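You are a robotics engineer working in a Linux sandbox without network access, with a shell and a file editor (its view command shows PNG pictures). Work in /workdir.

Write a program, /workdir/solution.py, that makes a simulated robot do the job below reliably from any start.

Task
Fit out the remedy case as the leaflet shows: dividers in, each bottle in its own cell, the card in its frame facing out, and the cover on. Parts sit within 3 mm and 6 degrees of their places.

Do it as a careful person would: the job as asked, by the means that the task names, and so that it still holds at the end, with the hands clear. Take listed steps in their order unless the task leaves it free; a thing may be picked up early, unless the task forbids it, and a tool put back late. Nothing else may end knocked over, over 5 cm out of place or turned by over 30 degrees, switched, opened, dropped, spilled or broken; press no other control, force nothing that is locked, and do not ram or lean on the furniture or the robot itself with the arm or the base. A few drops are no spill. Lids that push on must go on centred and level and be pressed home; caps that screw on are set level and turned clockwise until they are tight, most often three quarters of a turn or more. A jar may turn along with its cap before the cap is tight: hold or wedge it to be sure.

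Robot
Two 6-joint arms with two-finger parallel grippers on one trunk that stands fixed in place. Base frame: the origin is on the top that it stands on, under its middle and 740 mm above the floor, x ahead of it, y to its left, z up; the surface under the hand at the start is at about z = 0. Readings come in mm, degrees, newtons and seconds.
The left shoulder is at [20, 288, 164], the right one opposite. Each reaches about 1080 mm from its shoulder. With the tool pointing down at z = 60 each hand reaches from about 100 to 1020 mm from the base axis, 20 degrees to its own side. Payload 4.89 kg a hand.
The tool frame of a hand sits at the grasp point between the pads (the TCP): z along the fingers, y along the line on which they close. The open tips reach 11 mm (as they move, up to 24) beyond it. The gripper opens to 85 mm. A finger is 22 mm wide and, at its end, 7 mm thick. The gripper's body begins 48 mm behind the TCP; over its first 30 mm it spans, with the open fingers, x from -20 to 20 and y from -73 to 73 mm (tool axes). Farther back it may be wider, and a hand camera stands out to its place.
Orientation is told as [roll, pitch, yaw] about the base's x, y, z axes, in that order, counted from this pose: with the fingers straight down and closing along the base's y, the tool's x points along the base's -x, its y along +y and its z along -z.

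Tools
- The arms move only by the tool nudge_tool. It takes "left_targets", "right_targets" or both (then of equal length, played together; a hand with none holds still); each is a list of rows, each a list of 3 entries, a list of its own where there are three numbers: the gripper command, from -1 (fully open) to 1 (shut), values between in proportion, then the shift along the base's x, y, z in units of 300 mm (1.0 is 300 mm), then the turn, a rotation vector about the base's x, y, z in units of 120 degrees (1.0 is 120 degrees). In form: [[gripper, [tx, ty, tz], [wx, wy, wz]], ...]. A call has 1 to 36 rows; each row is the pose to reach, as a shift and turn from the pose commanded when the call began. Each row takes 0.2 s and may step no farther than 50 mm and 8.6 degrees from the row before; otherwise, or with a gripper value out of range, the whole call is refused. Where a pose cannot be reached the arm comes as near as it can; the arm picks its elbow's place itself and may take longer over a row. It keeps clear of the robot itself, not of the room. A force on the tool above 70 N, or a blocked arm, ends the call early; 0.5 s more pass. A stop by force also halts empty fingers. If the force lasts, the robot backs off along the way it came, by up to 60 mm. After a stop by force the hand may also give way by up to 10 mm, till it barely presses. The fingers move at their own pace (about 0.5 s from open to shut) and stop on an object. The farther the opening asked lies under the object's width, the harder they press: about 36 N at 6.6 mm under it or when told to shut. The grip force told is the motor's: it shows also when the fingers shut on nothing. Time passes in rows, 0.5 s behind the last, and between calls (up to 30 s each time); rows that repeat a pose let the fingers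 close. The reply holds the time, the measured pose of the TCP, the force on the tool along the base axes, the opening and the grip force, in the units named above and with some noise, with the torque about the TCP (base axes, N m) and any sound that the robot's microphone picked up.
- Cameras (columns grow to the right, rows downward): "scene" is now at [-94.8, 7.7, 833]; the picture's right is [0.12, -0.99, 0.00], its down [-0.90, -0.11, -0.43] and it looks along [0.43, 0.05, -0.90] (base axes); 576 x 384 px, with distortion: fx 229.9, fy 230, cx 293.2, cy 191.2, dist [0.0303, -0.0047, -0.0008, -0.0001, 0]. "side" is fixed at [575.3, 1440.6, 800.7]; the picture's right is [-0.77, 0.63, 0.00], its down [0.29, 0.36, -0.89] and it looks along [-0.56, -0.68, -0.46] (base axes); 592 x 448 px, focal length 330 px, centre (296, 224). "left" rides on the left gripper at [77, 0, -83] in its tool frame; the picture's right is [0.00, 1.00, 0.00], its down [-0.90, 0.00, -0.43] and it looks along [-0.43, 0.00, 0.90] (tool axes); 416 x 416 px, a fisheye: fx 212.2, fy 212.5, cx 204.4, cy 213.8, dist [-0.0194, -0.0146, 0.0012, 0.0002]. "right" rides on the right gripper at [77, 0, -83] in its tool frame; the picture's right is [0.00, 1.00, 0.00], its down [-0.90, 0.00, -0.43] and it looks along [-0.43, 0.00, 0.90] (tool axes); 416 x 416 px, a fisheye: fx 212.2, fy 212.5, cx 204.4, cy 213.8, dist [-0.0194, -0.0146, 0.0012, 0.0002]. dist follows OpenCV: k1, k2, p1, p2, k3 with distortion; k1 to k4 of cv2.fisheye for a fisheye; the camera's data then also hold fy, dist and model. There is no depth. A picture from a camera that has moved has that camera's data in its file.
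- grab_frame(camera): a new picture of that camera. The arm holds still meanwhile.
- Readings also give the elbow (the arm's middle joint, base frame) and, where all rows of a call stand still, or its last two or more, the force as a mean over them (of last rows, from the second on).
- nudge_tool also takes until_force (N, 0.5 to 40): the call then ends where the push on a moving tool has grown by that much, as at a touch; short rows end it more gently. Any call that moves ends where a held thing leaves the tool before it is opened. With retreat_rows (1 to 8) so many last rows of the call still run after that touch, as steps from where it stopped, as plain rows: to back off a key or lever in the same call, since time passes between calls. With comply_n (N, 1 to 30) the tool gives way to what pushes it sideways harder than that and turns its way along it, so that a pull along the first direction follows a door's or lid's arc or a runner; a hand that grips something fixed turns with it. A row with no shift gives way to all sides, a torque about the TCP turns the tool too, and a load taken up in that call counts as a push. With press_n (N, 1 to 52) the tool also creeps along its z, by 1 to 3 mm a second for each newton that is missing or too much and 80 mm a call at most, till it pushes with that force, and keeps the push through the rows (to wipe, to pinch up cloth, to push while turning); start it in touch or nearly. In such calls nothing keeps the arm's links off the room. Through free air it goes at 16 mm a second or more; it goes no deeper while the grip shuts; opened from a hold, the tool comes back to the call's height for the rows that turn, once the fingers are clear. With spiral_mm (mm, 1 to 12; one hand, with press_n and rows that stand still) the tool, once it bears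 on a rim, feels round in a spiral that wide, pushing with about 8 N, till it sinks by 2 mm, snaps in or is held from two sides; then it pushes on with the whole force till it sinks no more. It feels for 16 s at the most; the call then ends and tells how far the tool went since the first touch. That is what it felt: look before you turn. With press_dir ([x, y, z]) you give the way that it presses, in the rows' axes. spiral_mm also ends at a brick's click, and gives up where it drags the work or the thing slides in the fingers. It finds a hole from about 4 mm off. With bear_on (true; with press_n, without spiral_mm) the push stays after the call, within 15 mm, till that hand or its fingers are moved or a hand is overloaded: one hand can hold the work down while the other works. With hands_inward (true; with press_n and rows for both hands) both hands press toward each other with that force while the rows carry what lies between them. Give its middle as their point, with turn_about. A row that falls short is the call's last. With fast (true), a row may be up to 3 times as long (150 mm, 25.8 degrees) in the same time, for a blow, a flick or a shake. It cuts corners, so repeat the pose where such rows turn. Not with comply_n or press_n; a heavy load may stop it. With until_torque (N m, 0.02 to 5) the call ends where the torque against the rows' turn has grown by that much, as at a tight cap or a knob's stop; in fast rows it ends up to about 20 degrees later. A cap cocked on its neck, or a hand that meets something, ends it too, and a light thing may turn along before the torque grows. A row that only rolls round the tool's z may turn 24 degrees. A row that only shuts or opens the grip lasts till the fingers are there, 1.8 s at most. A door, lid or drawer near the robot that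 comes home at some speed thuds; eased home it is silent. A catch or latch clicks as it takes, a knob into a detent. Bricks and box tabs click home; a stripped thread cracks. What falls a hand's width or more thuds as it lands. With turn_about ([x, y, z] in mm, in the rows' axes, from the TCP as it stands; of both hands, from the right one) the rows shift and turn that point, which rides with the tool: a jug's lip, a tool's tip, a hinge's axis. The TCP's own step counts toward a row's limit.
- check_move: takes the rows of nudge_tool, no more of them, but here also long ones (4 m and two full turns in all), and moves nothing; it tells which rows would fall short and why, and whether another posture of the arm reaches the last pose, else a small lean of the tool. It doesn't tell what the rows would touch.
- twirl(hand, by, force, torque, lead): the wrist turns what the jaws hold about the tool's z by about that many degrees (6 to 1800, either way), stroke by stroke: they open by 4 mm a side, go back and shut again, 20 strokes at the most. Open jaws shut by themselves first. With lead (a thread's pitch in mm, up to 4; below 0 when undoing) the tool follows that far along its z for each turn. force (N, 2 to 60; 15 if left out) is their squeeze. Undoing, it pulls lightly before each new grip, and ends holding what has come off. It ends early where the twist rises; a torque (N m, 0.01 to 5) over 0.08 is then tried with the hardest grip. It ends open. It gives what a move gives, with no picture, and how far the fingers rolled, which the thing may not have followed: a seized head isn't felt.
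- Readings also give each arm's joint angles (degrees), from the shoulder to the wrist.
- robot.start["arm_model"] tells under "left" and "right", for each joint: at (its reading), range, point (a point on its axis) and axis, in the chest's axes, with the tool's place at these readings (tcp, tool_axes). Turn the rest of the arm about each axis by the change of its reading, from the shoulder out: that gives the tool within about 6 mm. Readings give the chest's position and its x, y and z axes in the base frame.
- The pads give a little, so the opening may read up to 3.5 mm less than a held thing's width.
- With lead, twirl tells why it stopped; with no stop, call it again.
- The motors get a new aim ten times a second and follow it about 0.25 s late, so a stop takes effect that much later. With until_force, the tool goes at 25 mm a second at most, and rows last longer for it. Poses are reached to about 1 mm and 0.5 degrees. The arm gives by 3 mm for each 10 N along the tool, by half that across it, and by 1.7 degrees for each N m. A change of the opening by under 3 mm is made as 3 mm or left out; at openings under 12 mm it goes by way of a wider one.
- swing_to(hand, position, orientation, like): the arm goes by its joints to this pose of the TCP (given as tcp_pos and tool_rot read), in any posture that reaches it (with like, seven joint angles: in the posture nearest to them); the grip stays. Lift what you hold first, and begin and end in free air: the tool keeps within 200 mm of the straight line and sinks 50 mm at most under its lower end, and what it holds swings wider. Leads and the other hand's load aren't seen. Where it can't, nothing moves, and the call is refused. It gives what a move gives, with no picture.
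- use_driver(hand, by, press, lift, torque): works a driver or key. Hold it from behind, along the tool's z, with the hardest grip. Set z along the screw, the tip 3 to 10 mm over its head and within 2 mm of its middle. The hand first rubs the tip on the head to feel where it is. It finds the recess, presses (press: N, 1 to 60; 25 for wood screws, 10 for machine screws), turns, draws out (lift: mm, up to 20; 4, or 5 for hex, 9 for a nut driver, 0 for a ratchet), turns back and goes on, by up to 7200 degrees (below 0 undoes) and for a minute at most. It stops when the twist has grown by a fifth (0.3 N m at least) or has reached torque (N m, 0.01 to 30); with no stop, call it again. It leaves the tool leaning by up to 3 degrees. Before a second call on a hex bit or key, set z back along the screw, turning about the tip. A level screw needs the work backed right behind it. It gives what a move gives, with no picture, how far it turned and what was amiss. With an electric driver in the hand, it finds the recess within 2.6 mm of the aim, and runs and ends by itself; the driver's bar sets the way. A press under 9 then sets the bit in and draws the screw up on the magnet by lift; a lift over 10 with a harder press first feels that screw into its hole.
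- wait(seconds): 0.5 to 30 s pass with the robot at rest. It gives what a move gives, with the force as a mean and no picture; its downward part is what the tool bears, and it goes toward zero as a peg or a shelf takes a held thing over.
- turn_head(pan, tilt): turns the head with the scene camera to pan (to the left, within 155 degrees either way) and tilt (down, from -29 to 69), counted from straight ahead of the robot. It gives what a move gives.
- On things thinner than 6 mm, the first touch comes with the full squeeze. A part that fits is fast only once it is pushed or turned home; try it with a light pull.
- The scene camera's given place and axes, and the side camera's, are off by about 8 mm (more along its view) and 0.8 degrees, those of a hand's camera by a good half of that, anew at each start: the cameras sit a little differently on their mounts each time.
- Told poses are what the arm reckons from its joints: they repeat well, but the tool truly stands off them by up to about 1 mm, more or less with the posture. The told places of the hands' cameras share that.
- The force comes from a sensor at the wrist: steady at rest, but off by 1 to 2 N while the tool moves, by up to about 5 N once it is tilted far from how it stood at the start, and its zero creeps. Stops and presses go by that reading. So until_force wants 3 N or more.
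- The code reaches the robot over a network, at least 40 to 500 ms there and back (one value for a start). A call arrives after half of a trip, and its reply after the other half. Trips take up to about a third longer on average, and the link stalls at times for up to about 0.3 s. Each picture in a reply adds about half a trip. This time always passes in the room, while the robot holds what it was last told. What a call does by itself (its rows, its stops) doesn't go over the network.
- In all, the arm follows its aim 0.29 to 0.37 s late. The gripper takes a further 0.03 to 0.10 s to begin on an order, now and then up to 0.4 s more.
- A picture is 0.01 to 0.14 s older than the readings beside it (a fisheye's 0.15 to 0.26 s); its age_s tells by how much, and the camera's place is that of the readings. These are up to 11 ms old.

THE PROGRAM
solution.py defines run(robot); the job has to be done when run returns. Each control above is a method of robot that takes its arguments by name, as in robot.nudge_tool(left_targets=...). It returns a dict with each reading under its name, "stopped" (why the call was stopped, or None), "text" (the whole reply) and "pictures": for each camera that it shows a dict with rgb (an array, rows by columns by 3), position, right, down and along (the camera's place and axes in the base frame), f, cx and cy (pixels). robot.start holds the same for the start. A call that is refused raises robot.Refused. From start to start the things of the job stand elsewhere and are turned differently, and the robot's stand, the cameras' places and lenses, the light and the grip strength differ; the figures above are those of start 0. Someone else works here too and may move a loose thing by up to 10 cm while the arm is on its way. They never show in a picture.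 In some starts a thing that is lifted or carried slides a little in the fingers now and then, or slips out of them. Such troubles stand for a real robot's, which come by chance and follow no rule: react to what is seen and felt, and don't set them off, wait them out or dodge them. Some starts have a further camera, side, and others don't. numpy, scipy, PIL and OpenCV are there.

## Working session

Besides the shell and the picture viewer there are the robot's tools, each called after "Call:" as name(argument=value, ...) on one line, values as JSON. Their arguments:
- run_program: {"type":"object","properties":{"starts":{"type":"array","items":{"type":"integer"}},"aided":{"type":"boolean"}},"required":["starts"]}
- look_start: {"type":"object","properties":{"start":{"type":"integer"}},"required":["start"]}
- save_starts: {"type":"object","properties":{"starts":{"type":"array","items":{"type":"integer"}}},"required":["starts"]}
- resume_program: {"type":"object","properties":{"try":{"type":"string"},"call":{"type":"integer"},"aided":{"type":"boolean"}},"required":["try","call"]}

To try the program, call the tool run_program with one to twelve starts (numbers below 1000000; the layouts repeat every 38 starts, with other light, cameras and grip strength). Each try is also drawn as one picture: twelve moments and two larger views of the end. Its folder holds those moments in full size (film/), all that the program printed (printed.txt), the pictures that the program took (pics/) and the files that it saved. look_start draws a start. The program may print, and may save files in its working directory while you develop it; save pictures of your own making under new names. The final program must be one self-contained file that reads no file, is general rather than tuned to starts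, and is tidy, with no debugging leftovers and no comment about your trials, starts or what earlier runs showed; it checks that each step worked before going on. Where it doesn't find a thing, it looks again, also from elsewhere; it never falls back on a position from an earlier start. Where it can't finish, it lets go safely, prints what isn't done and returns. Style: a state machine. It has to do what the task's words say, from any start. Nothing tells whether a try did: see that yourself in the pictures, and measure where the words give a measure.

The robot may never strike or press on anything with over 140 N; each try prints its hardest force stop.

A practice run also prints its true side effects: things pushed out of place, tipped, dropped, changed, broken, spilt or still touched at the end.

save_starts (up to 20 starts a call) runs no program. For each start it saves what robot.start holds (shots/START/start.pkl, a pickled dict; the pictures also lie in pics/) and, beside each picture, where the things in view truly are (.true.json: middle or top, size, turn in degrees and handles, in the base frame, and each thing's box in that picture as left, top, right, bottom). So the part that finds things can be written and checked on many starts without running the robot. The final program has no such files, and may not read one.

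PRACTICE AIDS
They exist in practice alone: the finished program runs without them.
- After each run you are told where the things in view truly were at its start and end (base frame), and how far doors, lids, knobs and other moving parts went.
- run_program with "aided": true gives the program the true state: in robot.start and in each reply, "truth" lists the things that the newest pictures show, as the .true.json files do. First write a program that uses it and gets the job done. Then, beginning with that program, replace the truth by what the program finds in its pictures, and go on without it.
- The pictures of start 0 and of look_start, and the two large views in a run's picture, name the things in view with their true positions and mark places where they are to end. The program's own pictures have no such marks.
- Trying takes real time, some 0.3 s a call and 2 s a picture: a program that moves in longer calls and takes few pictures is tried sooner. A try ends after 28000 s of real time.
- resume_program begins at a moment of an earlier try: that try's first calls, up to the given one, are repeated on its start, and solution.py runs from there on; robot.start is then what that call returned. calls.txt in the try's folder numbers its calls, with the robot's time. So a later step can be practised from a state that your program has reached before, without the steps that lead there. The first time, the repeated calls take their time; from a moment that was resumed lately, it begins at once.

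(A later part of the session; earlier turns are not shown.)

```bash
cd /workdir; wc -l src/*; cat src/a_head.py src/b_parts.py src/c_gripper.py
```

```text
  196 src/a_head.py
  142 src/b_parts.py
   41 src/c_gripper.py
  372 src/d_vision.py
  151 src/e_arm.py
  186 src/f_scene.py
  667 src/g_job.py
 1755 total
"""Fits out the remedy case: dividers, bottles, card and cover.

All seeing is done with the two hand cameras, by fitting models of the parts to the pictures.
Lengths are in mm, angles in degrees, poses are 4 x 4 matrices in the base frame.
"""
import copy
import heapq
import itertools
from dataclasses import dataclass
from enum import Enum, auto
from functools import cache, cached_property

import cv2
import numpy as np
from numpy.linalg import inv, norm
from scipy import ndimage
from scipy.optimize import least_squares, linear_sum_assignment
from scipy.spatial.transform import Rotation


# ---------------------------------------------------------------- geometry

def frame(x=0.0, y=0.0, z=0.0, yaw=0.0, pitch=0.0, roll=0.0):
    pose = np.eye(4)
    pose[:3, :3] = Rotation.from_euler("xyz", [roll, pitch, yaw], degrees=True).as_matrix()
    pose[:3, 3] = x, y, z
    return pose


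def small_move(step):
    """The pose of a shift (first three numbers) and a rotation vector (last three)."""
    pose = np.eye(4)
    pose[:3, :3] = Rotation.from_rotvec(np.radians(step[3:6])).as_matrix()
    pose[:3, 3] = step[:3]
    return pose


def shifted(pose, shift):
    moved = pose.copy()
    moved[:3, 3] += shift
    return moved


def raised(pose, height):
    return shifted(pose, [0, 0, height])


def apply(pose, points):
    return np.asarray(points, float) @ pose[:3, :3].T + pose[:3, 3]


def turn_between(start, end):
    return Rotation.from_matrix(end[:3, :3] @ start[:3, :3].T).as_rotvec(degrees=True)


def gap_between(start, end):
    return norm(end[:3, 3] - start[:3, 3])


def blend(start, end, share):
    pose = shifted(start, share * (end[:3, 3] - start[:3, 3]))
    pose[:3, :3] = Rotation.from_rotvec(np.radians(share * turn_between(start, end))).as_matrix() @ start[:3, :3]
    return pose


def yaw_of(pose):
    """Heading of a pose, taken from its y axis so that a pitch does not affect it."""
    return np.degrees(np.arctan2(-pose[0, 1], pose[1, 1]))


def tilt_of(pose):
    return np.degrees(np.arccos(np.clip(pose[2, 2], -1, 1)))


def is_lying(pose):
    return tilt_of(pose) > 45


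def wrap(angle):
    return (angle + 180) % 360 - 180


def unit(vectors):
    return vectors / (norm(vectors, axis=-1, keepdims=True) + 1e-12)


class Solid:
    """A thing made of boxes: (x0, x1, y0, y1, z0, z1, tone of the top, tone of the sides).

    The tones tell how bright it looks in the picture layer that it is seen by.
    """

    def __init__(self, boxes, layer="pale", background=2.5):
        table = np.array([(*box, 0, 0)[:8] for box in boxes], float)
        self.low = np.minimum(table[:, 0:6:2], table[:, 1:6:2])
        self.high = np.maximum(table[:, 0:6:2], table[:, 1:6:2])
        self.tones, self.layer, self.background = table[:, 6:], layer, background

    def cast(self, origin, rays):
        """For each ray, the multiple of it at which it meets the solid, and the tone there."""
        with np.errstate(divide="ignore", invalid="ignore"):
            first = (self.low - origin).T[:, None] / rays.T[..., None]
            second = (self.high - origin).T[:, None] / rays.T[..., None]
        entries = np.minimum(first, second)
        enter, leave = entries.max(0), np.maximum(first, second).min(0)
        enter = np.where((enter <= leave) & (enter > 0), enter, np.inf)
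        rows, box = np.arange(len(rays)), enter.argmin(1)
        reach, on_side = enter[rows, box], entries[:, rows, box].argmax(0) != 2
        return reach, np.where(np.isfinite(reach), self.tones[box, on_side.astype(int)], self.background)

    def distance(self, points):
        """How far the nearest of the points is from the solid; below zero if it is inside."""
        beyond = np.maximum(self.low.T[:, None] - points.T[..., None], points.T[..., None] - self.high.T[:, None])
        return (norm(np.maximum(beyond, 0), axis=0) + np.minimum(beyond.max(0), 0)).min(initial=np.inf)

    @cached_property
    def edges(self):
        points, directions = [], []
        for low, high, axis in ((low, high, axis) for low, high in zip(self.low, self.high) for axis in range(3)):
            length = high[axis] - low[axis]
            count = max(2 if length > 3 else 1, round(length / 4))
            others = [other for other in range(3) if other != axis]
            for corner in itertools.product(*[(low[other], high[other]) for other in others]):
                line = np.empty((count, 3))
                line[:, axis], line[:, others] = low[axis] + (np.arange(count) + 0.5) * length / count, corner
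                points.append(line)
                directions.append(np.tile(np.eye(3)[axis], (count, 1)))
        return np.concatenate(points), np.concatenate(directions)

    def outline(self, origin):
        """Points along the edges, and the edges' directions."""
        return self.edges


class Lathe:
    """A thing made of cylinders round its z axis: (radius, z0, z1, tone)."""

    def __init__(self, cylinders, layer=None):
        self.radii, self.bottoms, self.tops, self.tones = np.array([(*row, 0)[:4] for row in cylinders], float).T
        self.layer = layer

    def cast(self, origin, rays):
        flat = np.maximum((rays[:, :2] ** 2).sum(1), 1e-12)[:, None]
        nearest = -(rays[:, :2] @ origin[:2])[:, None] / flat
        with np.errstate(divide="ignore", invalid="ignore"):
            half = np.sqrt(nearest ** 2 - (origin[:2] @ origin[:2] - self.radii ** 2) / flat)
            first, second = (self.bottoms - origin[2]) / rays[:, 2:], (self.tops - origin[2]) / rays[:, 2:]
        enter = np.maximum(nearest - half, np.minimum(first, second))
        leave = np.minimum(nearest + half, np.maximum(first, second))
        enter = np.where((enter <= leave) & (enter > 0), enter, np.inf)
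        reach = enter.min(1)
        return reach, np.where(np.isfinite(reach), self.tones[enter.argmin(1)], 0.0)

    def distance(self, points):
        aside = norm(points[:, :2], axis=1)[:, None] - self.radii
        along = np.maximum(self.bottoms - points[:, 2:], points[:, 2:] - self.tops)
        outside = np.hypot(np.maximum(aside, 0), np.maximum(along, 0))
        return (outside + np.minimum(np.maximum(aside, along), 0)).min(initial=np.inf)

    @cached_property
    def edges(self):
        points, directions = [], []
        for radius, bottom, top in zip(self.radii, self.bottoms, self.tops):
            angles = np.linspace(0, 2 * np.pi, 4 * round(radius * 0.6), endpoint=False)
            ring = np.c_[np.cos(angles), np.sin(angles), 0 * angles]
            points += [ring * radius + [0, 0, z] for z in (bottom, top)]
            directions += [np.cross([0, 0, 1], ring)] * 2
        return np.concatenate(points), np.concatenate(directions)

    def outline(self, origin):
        """Points along the rims and along the sides as seen from origin, and their directions."""
        points, directions = [self.edges[0]], [self.edges[1]]
        bearing, distance = np.arctan2(origin[1], origin[0]), norm(origin[:2])
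        for radius, bottom, top in zip(self.radii, self.bottoms, self.tops):
            heights = np.arange(bottom + 1.5, top, 3.0)
            for angle in bearing + np.arccos(min(radius / (distance + 1e-9), 1)) * np.array([-1, 1]):
                points.append(np.outer(heights, [0, 0, 1]) + radius * np.array([np.cos(angle), np.sin(angle), 0]))
                directions.append(np.tile([0.0, 0, 1], (len(heights), 1)))
        return np.concatenate(points), np.concatenate(directions)


def clearance(body, pose, obstacles, enough=30.0):
    """The smallest gap between a body and the obstacles (body, pose), counted up to `enough`."""
    own = apply(pose, body.edges[0])
    gap = enough
    for other, other_pose in obstacles:
        theirs = apply(other_pose, other.edges[0])
        low, high = np.maximum(own.min(0), theirs.min(0)) - gap, np.minimum(own.max(0), theirs.max(0)) + gap
        if (low < high).all():
            near_own, near_theirs = (points[((points > low) & (points < high)).all(1)] for points in (own, theirs))
            gap = min(gap, other.distance(apply(inv(other_pose), near_own)), body.distance(apply(inv(pose), near_theirs)))
        if gap < 0:
            break
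    return gap


# ---------------------------------------------------------------- the parts

PALE, WALNUT, BRASS, SHADOW = (5.0, 4.0), (2.0, 1.0), (4.5, 3.5), (0.5, 0.5)
FLOOR_Z, WALL_Z, LINER_Z = 8.0, 40.0, 48.0
LONG_SLOTS, SHORT_SLOTS = (22.0, -22.0), (0.0, 44.0, -44.0)
LONG, SHORT, DIVIDER_HEIGHT = 179.0, 135.0, 32.0
CARD_WIDTH, CARD_HEIGHT = 60.0, 42.0
FRAME_Y, FRAME_FLOOR_Z, FRAME_TOP_Z = -78.4, 14.0, 36.0
COVER_HEIGHT, KNOB_TOP = 80.0, 104.0
RACK_Z, RACK_PITCH, RAILS_WIDTH = 6.0, 36.0, 56.0

DARK, BULB, WHITE, LABEL, COLLAR = 0.0, 0.2, 0.5, 4.0, 5.0
PROFILES = {
    "dropper": [(16.7, 3.5, 44, LABEL), (16.7, 44, 50, DARK), (12, 50, 60, DARK), (11.6, 60, 74.5, COLLAR),
                (5.5, 74.5, 103, BULB)],
    "spray": [(15.7, 3.5, 50.5, LABEL), (15.7, 50.5, 55, DARK), (11, 55, 62, DARK), (11.1, 62, 75, COLLAR),
              (8, 75, 93, WHITE)],
    "pill": [(17.1, 3.5, 43, LABEL), (17.1, 43, 47, DARK), (12, 47, 54, DARK), (13.1, 54, 69, COLLAR)],
}
# The leaflet's rows from the back to the front, each from left to right.
ROWS = [("dropper", ("red", "yellow", "blue", "green")),
        ("spray", ("green", "yellow", "red", "blue")),
        ("pill", ("blue", "green", "yellow", "red"))]
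COLOURS = ROWS[0][1]


def between_slots(end, slots, width):
    """The stretches from -end to end that remain when slots of that width are cut out."""
    cuts = [-end] + [slot + side * width / 2 for slot in sorted(slots) for side in (-1, 1)] + [end]
    return list(zip(cuts[::2], cuts[1::2]))


def moved_boxes(boxes, place):
    """The boxes at a place that is turned by a multiple of 90 degrees."""
    return [(*apply(place, np.reshape(box[:6], (3, 2)).T).T.round(6).ravel(), *box[6:]) for box in boxes]


def case_boxes():
    """The case: x to the right and y to the back as seen from its card frame, z up from the table."""
    boxes = [(-96, 96, -74, 74, 0, FLOOR_Z, 1.5, 1.0), (-34, 34, -74, -77, 11, FRAME_TOP_Z, *BRASS),
             (-34, 34, -74, -82, 11, FRAME_FLOOR_Z, *BRASS)]
    for side in (-1, 1):
        boxes += [(-96, 96, side * 68, side * 74, 0, WALL_Z, *WALNUT),
                  (side * 90, side * 96, -74, 74, 0, WALL_Z, *WALNUT),
                  (side * 31, side * 34, -74, -82, 11, FRAME_TOP_Z, *BRASS),
                  (side * 26, side * 34, -80, -82, 11, FRAME_TOP_Z, *BRASS),
                  (-89, 89, side * 64.1, side * 68, FLOOR_Z, WALL_Z - 0.5, *SHADOW),
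                  (side * 86.1, side * 90, -67, 67, FLOOR_Z, WALL_Z - 0.5, *SHADOW)]
        for z0, z1, width, trim in ((FLOOR_Z, WALL_Z, 4.6, 0.0), (WALL_Z, LINER_Z, 5.4, 0.5)):
            boxes += [(x0, x1, side * 64, side * (68 - trim), z0, z1, *PALE)
                      for x0, x1 in between_slots(90 - trim, SHORT_SLOTS, width)]
            boxes += [(side * 86, side * (90 - trim), y0, y1, z0, z1, *PALE)
                      for y0, y1 in between_slots(68 - trim, LONG_SLOTS, width)]
    return boxes


def divider_boxes(length):
    """A divider: x along it, z up from its lower edge."""
    middle, tones = DIVIDER_HEIGHT / 2, (5.5, 4.0)
    if length == LONG:
        return [(-length / 2, length / 2, -2, 2, 0, middle, 3.5, 4.0)] + [
            (x0, x1, -2, 2, middle, DIVIDER_HEIGHT, *tones) for x0, x1 in between_slots(length / 2, SHORT_SLOTS, 5.4)]
    return [(-length / 2, length / 2, -2, 2, middle, DIVIDER_HEIGHT, *tones)] + [
        (x0, x1, -2, 2, 0, middle, *tones) for x0, x1 in between_slots(length / 2, LONG_SLOTS, 4.6)]


CASE_BODY = Solid([(-96, 96, -74, 74, 0, FLOOR_Z), (-34, 34, -74, -82, 0, FRAME_TOP_Z)] + [
    box for side in (-1, 1) for box in (
        (-96, 96, side * 64, side * 74, 0, WALL_Z), (side * 86, side * 96, -74, 74, 0, WALL_Z),
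        (-90, 90, side * 64, side * 68, 0, LINER_Z), (side * 86, side * 90, -68, 68, 0, LINER_Z))])
CASE_BLOCK = Solid([(-96, 96, -74, 74, 0, LINER_Z - 3)])
# The rack: y runs from the card to the long dividers.
RACK_BOXES = [(-50, 50, -120, 84, 0, RACK_Z, 2.6, 2.0), (16, 28, -120, 84, RACK_Z, 16, 3.0, 2.0),
              (-16, -28, -120, 84, RACK_Z, 16, 3.0, 2.0)]
RACK_BODY = Solid(RACK_BOXES)
# The leaflet's board: its foot lies along y at the origin, and it leans toward +x.
LEAFLET_LEAN, LEAFLET_WIDTH = 28.0, 426.0
LEAFLET_BODY = Solid([(0, 40, -LEAFLET_WIDTH / 2 - 8, LEAFLET_WIDTH / 2 + 8, 0, 320)])

ANY_YAW = tuple(range(0, 360, 15))


@dataclass(eq=False)
class Part:
    name: str
    kind: str
    looks: list                 # models by which it is seen
    body: object                # model by which it is kept clear of
    home: np.ndarray            # its place in the case's frame
    tips_z: float               # how high above its foot the finger tips take it
    width: float                # its width there
    grip_yaws: tuple            # from where it can be taken
    home_yaws: tuple            # how it may be turned at its place
    boxes: list = None
    in_rack: np.ndarray = None  # its place in the rack's frame
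    pose: np.ndarray = None
    origin: np.ndarray = None   # where it stood when it was last taken
    fitted: bool = False
    tries: int = 0
    delays: int = 0             # how often it was put off for the sake of the others

    @property
    def is_bottle(self):
        return self.kind in PROFILES

    @property
    def may_lean(self):
        """Whether it is a flat part that has come back into the rack, where it may stand askew."""
        return self.in_rack is not None and self.origin is not None

    @property
    def colour(self):
        return self.looks[0].layer


def make_parts():
    """The parts in the leaflet's order."""
    parts = []
    homes = [frame(0, y, FLOOR_Z) for y in LONG_SLOTS] + [frame(x, 0, FLOOR_Z, 90) for x in SHORT_SLOTS]
    for index, home in enumerate(homes):
        boxes = divider_boxes(LONG if index < 2 else SHORT)
        name = f"long divider {index + 1}" if index < 2 else f"short divider {index - 1}"
        parts.append(Part(name, "divider", [Solid(boxes)], Solid(boxes), home, 11, 4, (0, 180), (0, 180),
                          boxes, frame(0, RACK_PITCH * (2 - index), RACK_Z)))
    for row, (kind, colours) in enumerate(ROWS):
        radius, collar_z = next(cylinder[:2] for cylinder in PROFILES[kind] if cylinder[3] == COLLAR)
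        for column, colour in enumerate(colours):
            body = Lathe(PROFILES[kind], colour)
            home = frame(44 * column - 66, 44 - 44 * row, FLOOR_Z)
            parts.append(Part(f"{colour} {kind} bottle", kind, [body], body, home, collar_z + 1, 2 * radius, ANY_YAW, ANY_YAW))
    # The card has its print toward -y.
    boxes = [(-CARD_WIDTH / 2, CARD_WIDTH / 2, -1, 1, 0, CARD_HEIGHT, 5.5, 5.0)]
    parts.append(Part("card", "card", [Solid(boxes)], Solid(boxes), frame(0, FRAME_Y, FRAME_FLOOR_Z), 25, 2,
                      (0, 180), (0,), boxes, frame(0, -3 * RACK_PITCH, RACK_Z)))
    box = (-96, 96, -74, 74, 0, COVER_HEIGHT)
    looks = [Solid([(*box, 2.5, 0.5)]), Solid([(*box, 3.0, 3.0)], "walnut", 0.0),
             Lathe([(12.5, KNOB_TOP - 3, KNOB_TOP, COLLAR)], "yellow")]
    parts.append(Part("cover", "cover", looks, Solid([box, (-12, 12, -12, 12, 0, KNOB_TOP)]), frame(0, 0, WALL_Z),
                      83, 25, tuple(range(0, 360, 30)), (0, 180)))
    return parts


# ---------------------------------------------------------------- the gripper

# A hand's pose is that of its TCP with z up along the wrist, x away from the camera and y along
# the line on which the fingers close; with no yaw, pitch or roll the fingers point straight down.
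CAMERA_PLACE = np.array([-77.0, 0.0, 82.6])
WRIST_HEIGHT = 242.0
FULLY_OPEN = 85.0


def tip_depth(opening):
    """How far the finger tips reach beyond the TCP."""
    return float(np.interp(opening, [0, 20, 42, 64, 85], [24, 24, 22, 18, 11]))


def tips_z(hand):
    """The height of the lowest corner of nearly shut fingers."""
    return apply(hand, [(side, 0, -tip_depth(0)) for side in (-11, 11)])[:, 2].min()


def finger_boxes(opening):
    half, tip = opening / 2, -tip_depth(opening)
    boxes = [(-20, 20, -42, 42, 54, 90)]
    for side in (-1, 1):
        boxes += [(-11, 11, side * half, side * (half + 6.5), tip, tip + 10),
                  (-11, 11, side * half, side * (half + 11.5), tip + 10, tip + 42),
                  (-20, 20, side * (half + 4), side * (half + 31), tip + 42, tip + 66),
                  (-20, 20, side * min(half + 4, 14), side * (61 + half / 3), tip + 66, 85)]
    return boxes


@cache
def hand_body(opening):
    """The fingers with the camera and the wrist."""
    return Solid(finger_boxes(opening) + [(-98, -20, -22, 22, 66, 125), (-42, 42, -42, 42, 85, 280)])


def finger_screen(opening):
    """What the fingers hide from the camera."""
    return Solid(finger_boxes(opening + 3))
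```

```bash
cd /workdir; cat src/d_vision.py
```

```text
# ---------------------------------------------------------------- seeing

WORK_X, WORK_Y = (-30.0, 700.0), (-520.0, 640.0)


def on_work_area(point):
    return WORK_X[0] < point[0] < WORK_X[1] and WORK_Y[0] < point[1] < WORK_Y[1]


def ramp(values, start, end):
    return np.clip((values - start) / (end - start), 0, 1)


def colour_layers(rgb, table_colour):
    """Splits a picture into layers by colour, with the wooden table as the reference for the light."""
    red, green, blue = np.moveaxis(rgb * np.float32([1.0, 0.75, 0.55] / table_colour), -1, 0)
    most, least = np.maximum.reduce([red, green, blue]), np.minimum.reduce([red, green, blue])
    excess = {"red": red - 1.8 * green - 0.2,
              "yellow": np.minimum(2.1 * green - blue - 1.2 * red, 3.0 * (red - 0.8 * green)),
              "green": 2.0 * np.minimum(green - 1.15 * red, green - 1.15 * blue),
              "blue": np.minimum(blue - 1.3 * red, 2.5 * (blue - green))}
    layers = {name: 0.7 * np.maximum(values, 0) for name, values in excess.items()}
    layers.update({"is " + name: ramp((values - 0.05) / (most + 0.3), 0.0, 0.12) for name, values in excess.items()})
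    layers["is white"] = ramp(least, 0.6, 1.1) * ramp(least / (most + 0.01), 0.6, 0.75)
    layers["is dark"] = ramp(most, 0.9, 0.5)
    layers["pale"] = np.sqrt(np.maximum(0.62 * red + 0.72 * green - 0.3 * blue, 0) + 0.05)
    redness = (red - green) / (red + green + 0.1) - 0.5 * (green - blue) / (green + blue + 0.1)
    layers["walnut"] = cv2.GaussianBlur(5 * np.clip(redness, 0.03, 0.15), None, 1.0)
    return layers


class View:
    """One picture of a hand camera. `camera` is its pose: x right, y down, z along the view."""

    def __init__(self, picture, camera, screens, table_colour):
        self.rgb = np.asarray(picture["rgb"], np.float32)
        self.focal = np.array([picture["f"], picture.get("fy", picture["f"])], float)
        self.centre = np.array([picture["cx"], picture["cy"]], float)
        self.distortion = np.array(picture["dist"], float)
        self.camera, self.screens = camera, screens
        self.layers = colour_layers(self.rgb, table_colour)

    @property
    def origin(self):
        return self.camera[:3, 3]

    def behind(self, screens):
        """The same view, knowing of further things (body, pose) that may hide others."""
        view = copy.copy(self)
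        view.screens = self.screens + screens
        return view

    def lens(self, angle):
        return np.polyval(np.r_[self.distortion[::-1], 1], angle ** 2)

    def project(self, points, camera=None):
        camera = self.camera if camera is None else camera
        local = (np.asarray(points, float) - camera[:3, 3]) @ camera[:3, :3]
        radius = np.hypot(local[..., 0], local[..., 1]) + 1e-9
        angle = np.minimum(np.arctan2(radius, local[..., 2]), 1.4)
        return local[..., :2] * (angle * self.lens(angle) / radius)[..., None] * self.focal + self.centre

    def rays(self, pixels):
        plane = (np.asarray(pixels, float) - self.centre) / self.focal
        angle = bent = np.minimum(norm(plane, axis=-1), 1.2)
        for _ in range(6):
            angle = bent / self.lens(angle)
        local = np.concatenate([unit(plane) * np.sin(angle)[..., None], np.cos(angle)[..., None]], -1)
        return local @ self.camera[:3, :3].T

    def on_plane(self, pixels, z):
        rays = self.rays(pixels)
        return self.origin + rays * ((z - self.origin[2]) / np.minimum(rays[..., 2], -1e-3))[..., None]

    def sample(self, layer, pixels):
        grid = np.float32(pixels).reshape(-1, pixels.shape[-2], 2)
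        values = cv2.remap(self.layers[layer], grid, None, cv2.INTER_CUBIC, borderMode=cv2.BORDER_REPLICATE)
        return values.reshape(pixels.shape[:-1])

    def shows(self, points):
        """Which points lie inside the picture with nothing known in front of them."""
        pixels = self.project(points)
        seen = (norm(pixels - self.centre, axis=1) < 218) & (pixels > 5).all(1)
        seen &= (pixels < np.array(self.rgb.shape[1::-1]) - 6).all(1)
        for body, pose in self.screens:
            back = inv(pose)
            origin = apply(back, self.origin)
            seen[seen] = body.cast(origin, apply(back, points[seen]) - origin)[0] > 0.99
        return seen

    def from_above(self, layer, z, xs, ys):
        """A layer laid out on the level plane at height z, and where it is valid."""
        points = np.stack(np.broadcast_arrays(xs[None, :], ys[:, None], z), -1)
        coarse = points[::3, ::3]
        seen = self.shows(coarse.reshape(-1, 3)).reshape(coarse.shape[:2])
        return self.sample(layer, self.project(points)), cv2.resize(np.float32(seen), points.shape[1::-1]) > 0.99

    def mean_over(self, layer, points):
        """The mean of a layer over those of the points that are in view, and their share."""
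        seen = self.shows(points)
        return float(self.sample(layer, self.project(points)) @ seen / (seen.sum() + 1e-9)), seen.mean()


def match_edges(view, model, pose, search):
    """Looks for a model's outlines within `search` pixels of where they should appear.

    Gives the model's points, the pixels found, the normals in the picture and the edges' strengths.
    """
    origin = apply(inv(pose), view.origin)
    points, directions = model.outline(origin)
    rays = points - origin
    keep = (model.cast(origin, rays)[0] > 0.995) & (norm(np.cross(unit(rays), directions), axis=1) > 0.25)
    keep[keep] = view.shows(apply(pose, points[keep]))
    points, directions, rays = points[keep], directions[keep], rays[keep]
    aside = unit(np.cross(rays, directions)) * 0.003 * norm(rays, axis=1, keepdims=True)
    (reach_a, tone_a), (reach_b, tone_b) = model.cast(origin, rays + aside), model.cast(origin, rays - aside)
    keep = (abs(tone_a - tone_b) >= 1.5) & (np.minimum(reach_a, reach_b) < 1.05)
    if not keep.any():
        return np.empty((0, 3)), np.empty((0, 2)), np.empty((0, 2)), np.empty(0)
    points, directions, to_bright = points[keep], directions[keep], (aside * np.sign(tone_a - tone_b)[:, None])[keep]
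    pixels = view.project(apply(pose, points))
    tangents = unit(view.project(apply(pose, points + directions * 0.1)) - pixels)
    normals = tangents[:, ::-1] * [1, -1]
    normals *= np.sign(((view.project(apply(pose, points + to_bright)) - pixels) * normals).sum(1))[:, None]
    distinct = np.unique(np.round(np.c_[pixels / 2, normals]), axis=0, return_index=True)[1]
    points, pixels, tangents, normals = points[distinct], pixels[distinct], tangents[distinct], normals[distinct]

    steps = np.arange(-search - 1.5, search + 1.51, 0.25)
    lines = pixels[:, None] + steps[None, :, None] * normals[:, None]
    profile = np.mean([view.sample(model.layer, lines + side * tangents[:, None]) for side in (-1, 0, 1)], 0)
    slope = 4 * ndimage.gaussian_filter1d(profile, 2.5, axis=1, order=1, mode="nearest")
    inner = slope[:, 1:-1]
    is_peak = (inner >= slope[:, :-2]) & (inner > slope[:, 2:]) & (abs(steps[1:-1]) <= search)
    best = (is_peak * inner * np.exp(-0.5 * (steps[1:-1] / search) ** 2)).argmax(1)
    rows = np.arange(len(points))
    before, peak, after = slope[rows, best], slope[rows, best + 1], slope[rows, best + 2]
    offset = steps[best + 1] + 0.25 * np.clip((after - before) / (4 * peak - 2 * before - 2 * after + 1e-9), -1, 1)
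    return points, pixels + offset[:, None] * normals, normals, np.maximum(peak, 0) * is_peak[rows, best]


@dataclass
class Fit:
    pose: np.ndarray
    quality: float       # the share of the outline that was found
    count: int           # the number of points on the outline that are in view
    mount: np.ndarray    # the correction of the camera's place on the hand

    @property
    def merit(self):
        return self.quality * self.count / (self.count + 15)


ON_TABLE = (30, 30, 0, 0, 0, 20)


def fit_model(views, models, pose, freedom=ON_TABLE, searches=(6, 3, 2), mount_freedom=(0,) * 6):
    """Moves a thing until the outlines of its models agree with the pictures.

    `freedom` tells how far the pose may be off along and about its own axes, `mount_freedom` the
    same for the camera on the hand. The last unknown is how much bright areas spread in a picture.
    """
    spread = np.r_[freedom, mount_freedom, 0.5]
    free, values = spread > 0, np.zeros(13)
    for search in searches:
        matches = []
        for view, model in itertools.product(views, models):
            corrected = view.behind([])
            corrected.camera = view.camera @ small_move(values[6:12])
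            matches.append((view, *match_edges(corrected, model, pose @ small_move(values), search)))
        strengths = np.concatenate([match[4] for match in matches])
        if len(strengths) < 8:
            return Fit(pose, 0.0, len(strengths), np.eye(4))

        def misses(guess):
            values[free] = guess
            moved, mount = pose @ small_move(values), small_move(values[6:12])
            return values[12] + np.concatenate([
                ((view.project(apply(moved, points), view.camera @ mount) - found) * normals).sum(1)
                for view, points, found, normals, _ in matches])

        def costs(guess):
            miss, scale = misses(guess), max(search / 5, 0.5)
            softened = np.sign(miss) * scale * np.sqrt(np.log1p((miss / scale) ** 2))
            return np.r_[softened * np.clip(strengths / 0.06, 0, 1), guess / spread[free]]

        miss = misses(least_squares(costs, values[free], max_nfev=12).x)
    quality = float(np.mean((abs(miss) < 1.0) * np.clip(strengths / 0.04, 0, 1)))
    return Fit(pose @ small_move(values), quality, len(miss), small_move(values[6:12]))


def best_fit(views, models, guesses, freedom=ON_TABLE, searches=(6, 3, 2)):
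    fits = [fit_model(views, models, guess, freedom, searches) for guess in guesses]
    return max(fits, key=lambda fit: fit.merit, default=Fit(None, 0.0, 0, np.eye(4)))


def guess_by_bars(views, bars, z, count, yaws=range(0, 360, 3)):
    """Poses at which bright level bars (x0, x1, y0, y1) at height z match the pictures best."""
    cell = 2.5
    origins = np.array([view.origin for view in views])
    xs, ys = (np.arange(max(low - 100, centres.min() - 330), min(high + 100, centres.max() + 330), cell)
              for (low, high), centres in zip((WORK_X, WORK_Y), origins.T))
    total, weights = np.zeros((2, len(ys), len(xs)), np.float32)
    for view in views:
        plane, seen = view.from_above("pale", z, xs, ys)
        ridges = np.tanh((cv2.GaussianBlur(plane, None, 0.8) - cv2.GaussianBlur(plane, None, 3.5)) / 0.08)
        offset = np.hypot(xs[None, :] - view.origin[0], ys[:, None] - view.origin[1])
        weight = np.float32(seen / (1 + (offset / 200) ** 4))
        total, weights = total + ridges * weight, weights + weight
    ridges = total / (weights + 0.03)
    half = int(np.abs(bars).max() * 1.42 / cell) + 1
    dots = np.concatenate([np.linspace([x0, y0, 0], [x1, y1, 0], 80) for x0, x1, y0, y1 in bars])
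    found = []
    for yaw in yaws:
        pattern = np.zeros((2 * half + 1, 2 * half + 1), np.float32)
        columns, rows = (np.round(apply(frame(yaw=yaw), dots)[:, :2] / cell).astype(int) + half).T
        pattern[rows, columns] = 1
        scores = cv2.filter2D(ridges, -1, pattern / pattern.sum(), borderType=cv2.BORDER_CONSTANT)
        row, column = np.unravel_index(scores.argmax(), scores.shape)
        found.append((scores[row, column], xs[column], ys[row], yaw))
    chosen = []
    for _, x, y, yaw in sorted(found, reverse=True):
        if all(np.hypot(x - other[0], y - other[1]) > 15 or abs(wrap(yaw - other[2])) > 12 for other in chosen):
            chosen.append((x, y, yaw))
    return [frame(x, y, 0, yaw) for x, y, yaw in chosen[:count]]


def grid_points(xs, ys, zs):
    return np.array(list(itertools.product(xs, ys, zs)), float)


def guess_case(views):
    """Poses at which the pale liner of the case may be; they may be off by a half turn."""
    ring = [(-88, 88, side * 66, side * 66) for side in (-1, 1)] + [(side * 88, side * 88, -66, 66) for side in (-1, 1)]
    return guess_by_bars(views, ring, LINER_Z - 4, 3, range(0, 180, 3))


def find_cover(views, cover, z, allowed):
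    """Finds the cover with its rim at height z by its knob, the one yellow disc that all views show there."""
    disc = grid_points((-7, 0, 7), (-7, 0, 7), (0,))

    def yellowness(place):
        means, shares = np.array([view.mean_over("is yellow", place + disc) for view in views]).T
        return means @ shares / (shares.sum() + 1)

    spots = [view.on_plane(centre, z + KNOB_TOP) for view in views for centre in blob_centres(view, "yellow", 25)]
    knob = max(filter(allowed, spots), key=yellowness, default=None)
    if knob is None:
        return Fit(None, 0.0, 0, np.eye(4))
    corners = np.array([(96, 74, 0), (-96, 74, 0), (-96, -74, 0), (96, -74, 0)])
    sides = np.linspace(corners, np.roll(corners, 1, 0), 24, axis=1)[:, 2:-2]

    def contrast(pose):
        within, beyond = (apply(raised(pose, COVER_HEIGHT), sides * scale) for scale in (0.95, 1.05))
        total = 0.0
        for view, layer in itertools.product(views, ("pale", "walnut")):
            steps = view.sample(layer, view.project(within)) - view.sample(layer, view.project(beyond))
            total += abs((np.tanh(steps / 0.15) * view.shows(beyond.reshape(-1, 3)).reshape(4, -1)).sum(1)).sum()
        return total

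    guesses = sorted((frame(*knob[:2], z, yaw) for yaw in range(0, 180, 3)), key=contrast)
    return best_fit(views, cover.looks, guesses[-3:])


def find_leaflet(views):
    """The pose of the leaflet's board, by the white along its foot and its sides."""
    def border(inset):
        half = LEAFLET_WIDTH / 2 - inset
        corners = [(0, -half, 150), (0, -half, inset), (0, half, inset), (0, half, 150)]
        return np.concatenate([np.linspace(start, end, 12) for start, end in zip(corners, corners[1:])])

    places = grid_points(range(440, 760, 8), range(-400, 500, 15), (0,))
    scores = np.zeros(len(places))
    for view, (inset, sign) in itertools.product(views, ((10, 1), (-10, -1))):
        points = places[:, None] + apply(frame(pitch=LEAFLET_LEAN), border(inset))
        scores += sign * view.sample("is white", view.project(points)).sum(1)
    return frame(*places[scores.argmax()], pitch=LEAFLET_LEAN)


def blob_centres(view, colour, least_area=5):
    mask = np.uint8(view.layers["is " + colour] > 0.6)
    _, _, stats, centres = cv2.connectedComponentsWithStats(mask)
    return [centre for centre, area in zip(centres[1:], stats[1:, cv2.CC_STAT_AREA]) if area >= least_area]


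def match_bottle(view, body, pose, reach):
    """Compares a drawing of a bottle with the picture, shifted by up to `reach` pixels.

    Gives the agreement (about 1 at most), the number of pixels compared and the best shift.
    """
    corners = view.project(apply(pose, grid_points((-18, 18), (-18, 18), (0, body.tops.max()))))
    low = np.maximum(corners.min(0).astype(int) - 3, reach)
    high = np.minimum(corners.max(0).astype(int) + 4, np.array(view.rgb.shape[1::-1]) - reach)
    if (high - low < 6).any():
        return 0.0, 0, np.zeros(2)
    pixels = np.stack(np.meshgrid(np.arange(low[0], high[0]), np.arange(low[1], high[1])), -1)
    rays = view.rays(pixels.reshape(-1, 2))
    distance, tone = body.cast(apply(inv(pose), view.origin), rays @ pose[:3, :3])
    hit = np.isfinite(distance)
    seen = hit.copy()
    seen[hit] = view.shows(view.origin + rays[hit] * distance[hit, None])
    if seen.sum() < max(25, 0.35 * hit.sum()):
        return 0.0, 0, np.zeros(2)
    hit, seen, tone = (values.reshape(pixels.shape[:2]) for values in (hit, seen, tone))
    window = np.s_[low[1] - reach:high[1] + reach, low[0] - reach:high[0] + reach]
    tinted, white, dark = (view.layers["is " + name][window] for name in (body.layer, "white", "dark"))
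    regions = [(seen & (tone == COLLAR), 2 * tinted - 1),
               (seen & (tone == LABEL), 2 * np.maximum(tinted, 0.85 * white) - 1),
               (seen & (tone == DARK), dark * (1 - tinted) - 0.7 * tinted - white),
               (seen & (tone == BULB), 2.5 * (dark * (1.5 - tinted) - 0.5 - 0.5 * white)),
               (seen & (tone == WHITE), 1.5 * (2 * white - 1)),
               (ndimage.binary_dilation(hit, iterations=3) & ~ndimage.binary_dilation(hit), -tinted)]
    scores = sum(cv2.matchTemplate(layer, np.float32(mask), cv2.TM_CCORR) for mask, layer in regions)
    row, column = np.unravel_index(scores.argmax(), scores.shape)
    return float(scores[row, column] / seen.sum()), int(seen.sum()), np.array([column, row]) - reach


def slide_bottle(view, body, pose, reaches=(10, 4, 2)):
    """Slides a bottle over the table to where it matches the picture best; a lying one is turned as well."""
    agreement = 0.0
    for reach in reaches:
        middle = apply(pose, [0, 0, 45])
        turns = (0, -1.5 * reach, 1.5 * reach) if is_lying(pose) else (0,)
        options = [frame(*middle, turn) @ shifted(pose, -middle) for turn in turns]
        (agreement, area, shift), pose = max(((match_bottle(view, body, option, reach), option) for option in options),
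                                             key=lambda match: match[0][0])
        if not area:
            break
        pose = shifted(pose, view.on_plane(view.project(middle) + shift, middle[2]) - middle)
    return agreement, pose


def guess_bottle(view, body, pixel, may_lie):
    """The poses that a bottle may have if its label or its collar shows at the pixel."""
    poses = [frame(*view.on_plane(pixel, z)[:2]) for z in (25, 68)]
    if may_lie:
        lying = [frame(*view.on_plane(pixel, body.radii[0]), yaw, pitch=90) @ frame(z=-z)
                 for yaw in range(0, 360, 30) for z in (25, 68)]
        poses += heapq.nlargest(1, lying, key=lambda pose: match_bottle(view, body, pose, 8)[0])
    return poses


def spot_bottles(views, colour, kinds, allowed, least_rating=2.0, may_lie=False):
    """Finds bottles of a colour at allowed places on the table: {kind: pose}."""
    bodies = {kind: Lathe(PROFILES[kind], colour) for kind in kinds}
    guesses = []
    for view, kind in itertools.product(views, kinds):
        def is_plausible(place):
            return allowed(place) and norm(place[:2] - view.origin[:2]) < 280

        for centre in blob_centres(view, colour):
            for guess in guess_bottle(view, bodies[kind], centre, may_lie and is_plausible(view.on_plane(centre, 17))):
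                known = any(kind == other_kind and norm(guess - other) < 6 for other_kind, other in guesses)
                if is_plausible(guess[:3, 3]) and not known:
                    agreement, pose = slide_bottle(view, bodies[kind], guess, (8, 3))
                    if agreement > 0.25 and allowed(pose[:3, 3]):
                        guesses.append((kind, pose))
    rated = []
    for kind, pose in guesses:
        near = [view for view in views if norm(pose[:2, 3] - view.origin[:2]) < 330]
        agreements, areas = np.array([match_bottle(view, bodies[kind], pose, 1)[:2] for view in near] + [(0, 0)]).T
        rated.append((np.maximum(agreements, 0) ** 2 @ areas / (areas.sum() + 150) ** 0.5, kind, pose))
    sites = []
    for rating, kind, pose in sorted(rated, key=lambda entry: -entry[0]):
        site = next((site for site in sites if gap_between(site["centre"], pose) < 30), None)
        if site is None:
            sites.append(site := {"centre": pose})
        site.setdefault(kind, (rating, pose))
    ratings = np.array([[site.get(kind, (0,))[0] for site in sites] for kind in kinds])
    pairs = zip(*linear_sum_assignment(ratings, maximize=True))
    return {kinds[row]: sites[column][kinds[row]][1] for row, column in pairs if ratings[row, column] > least_rating}
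```

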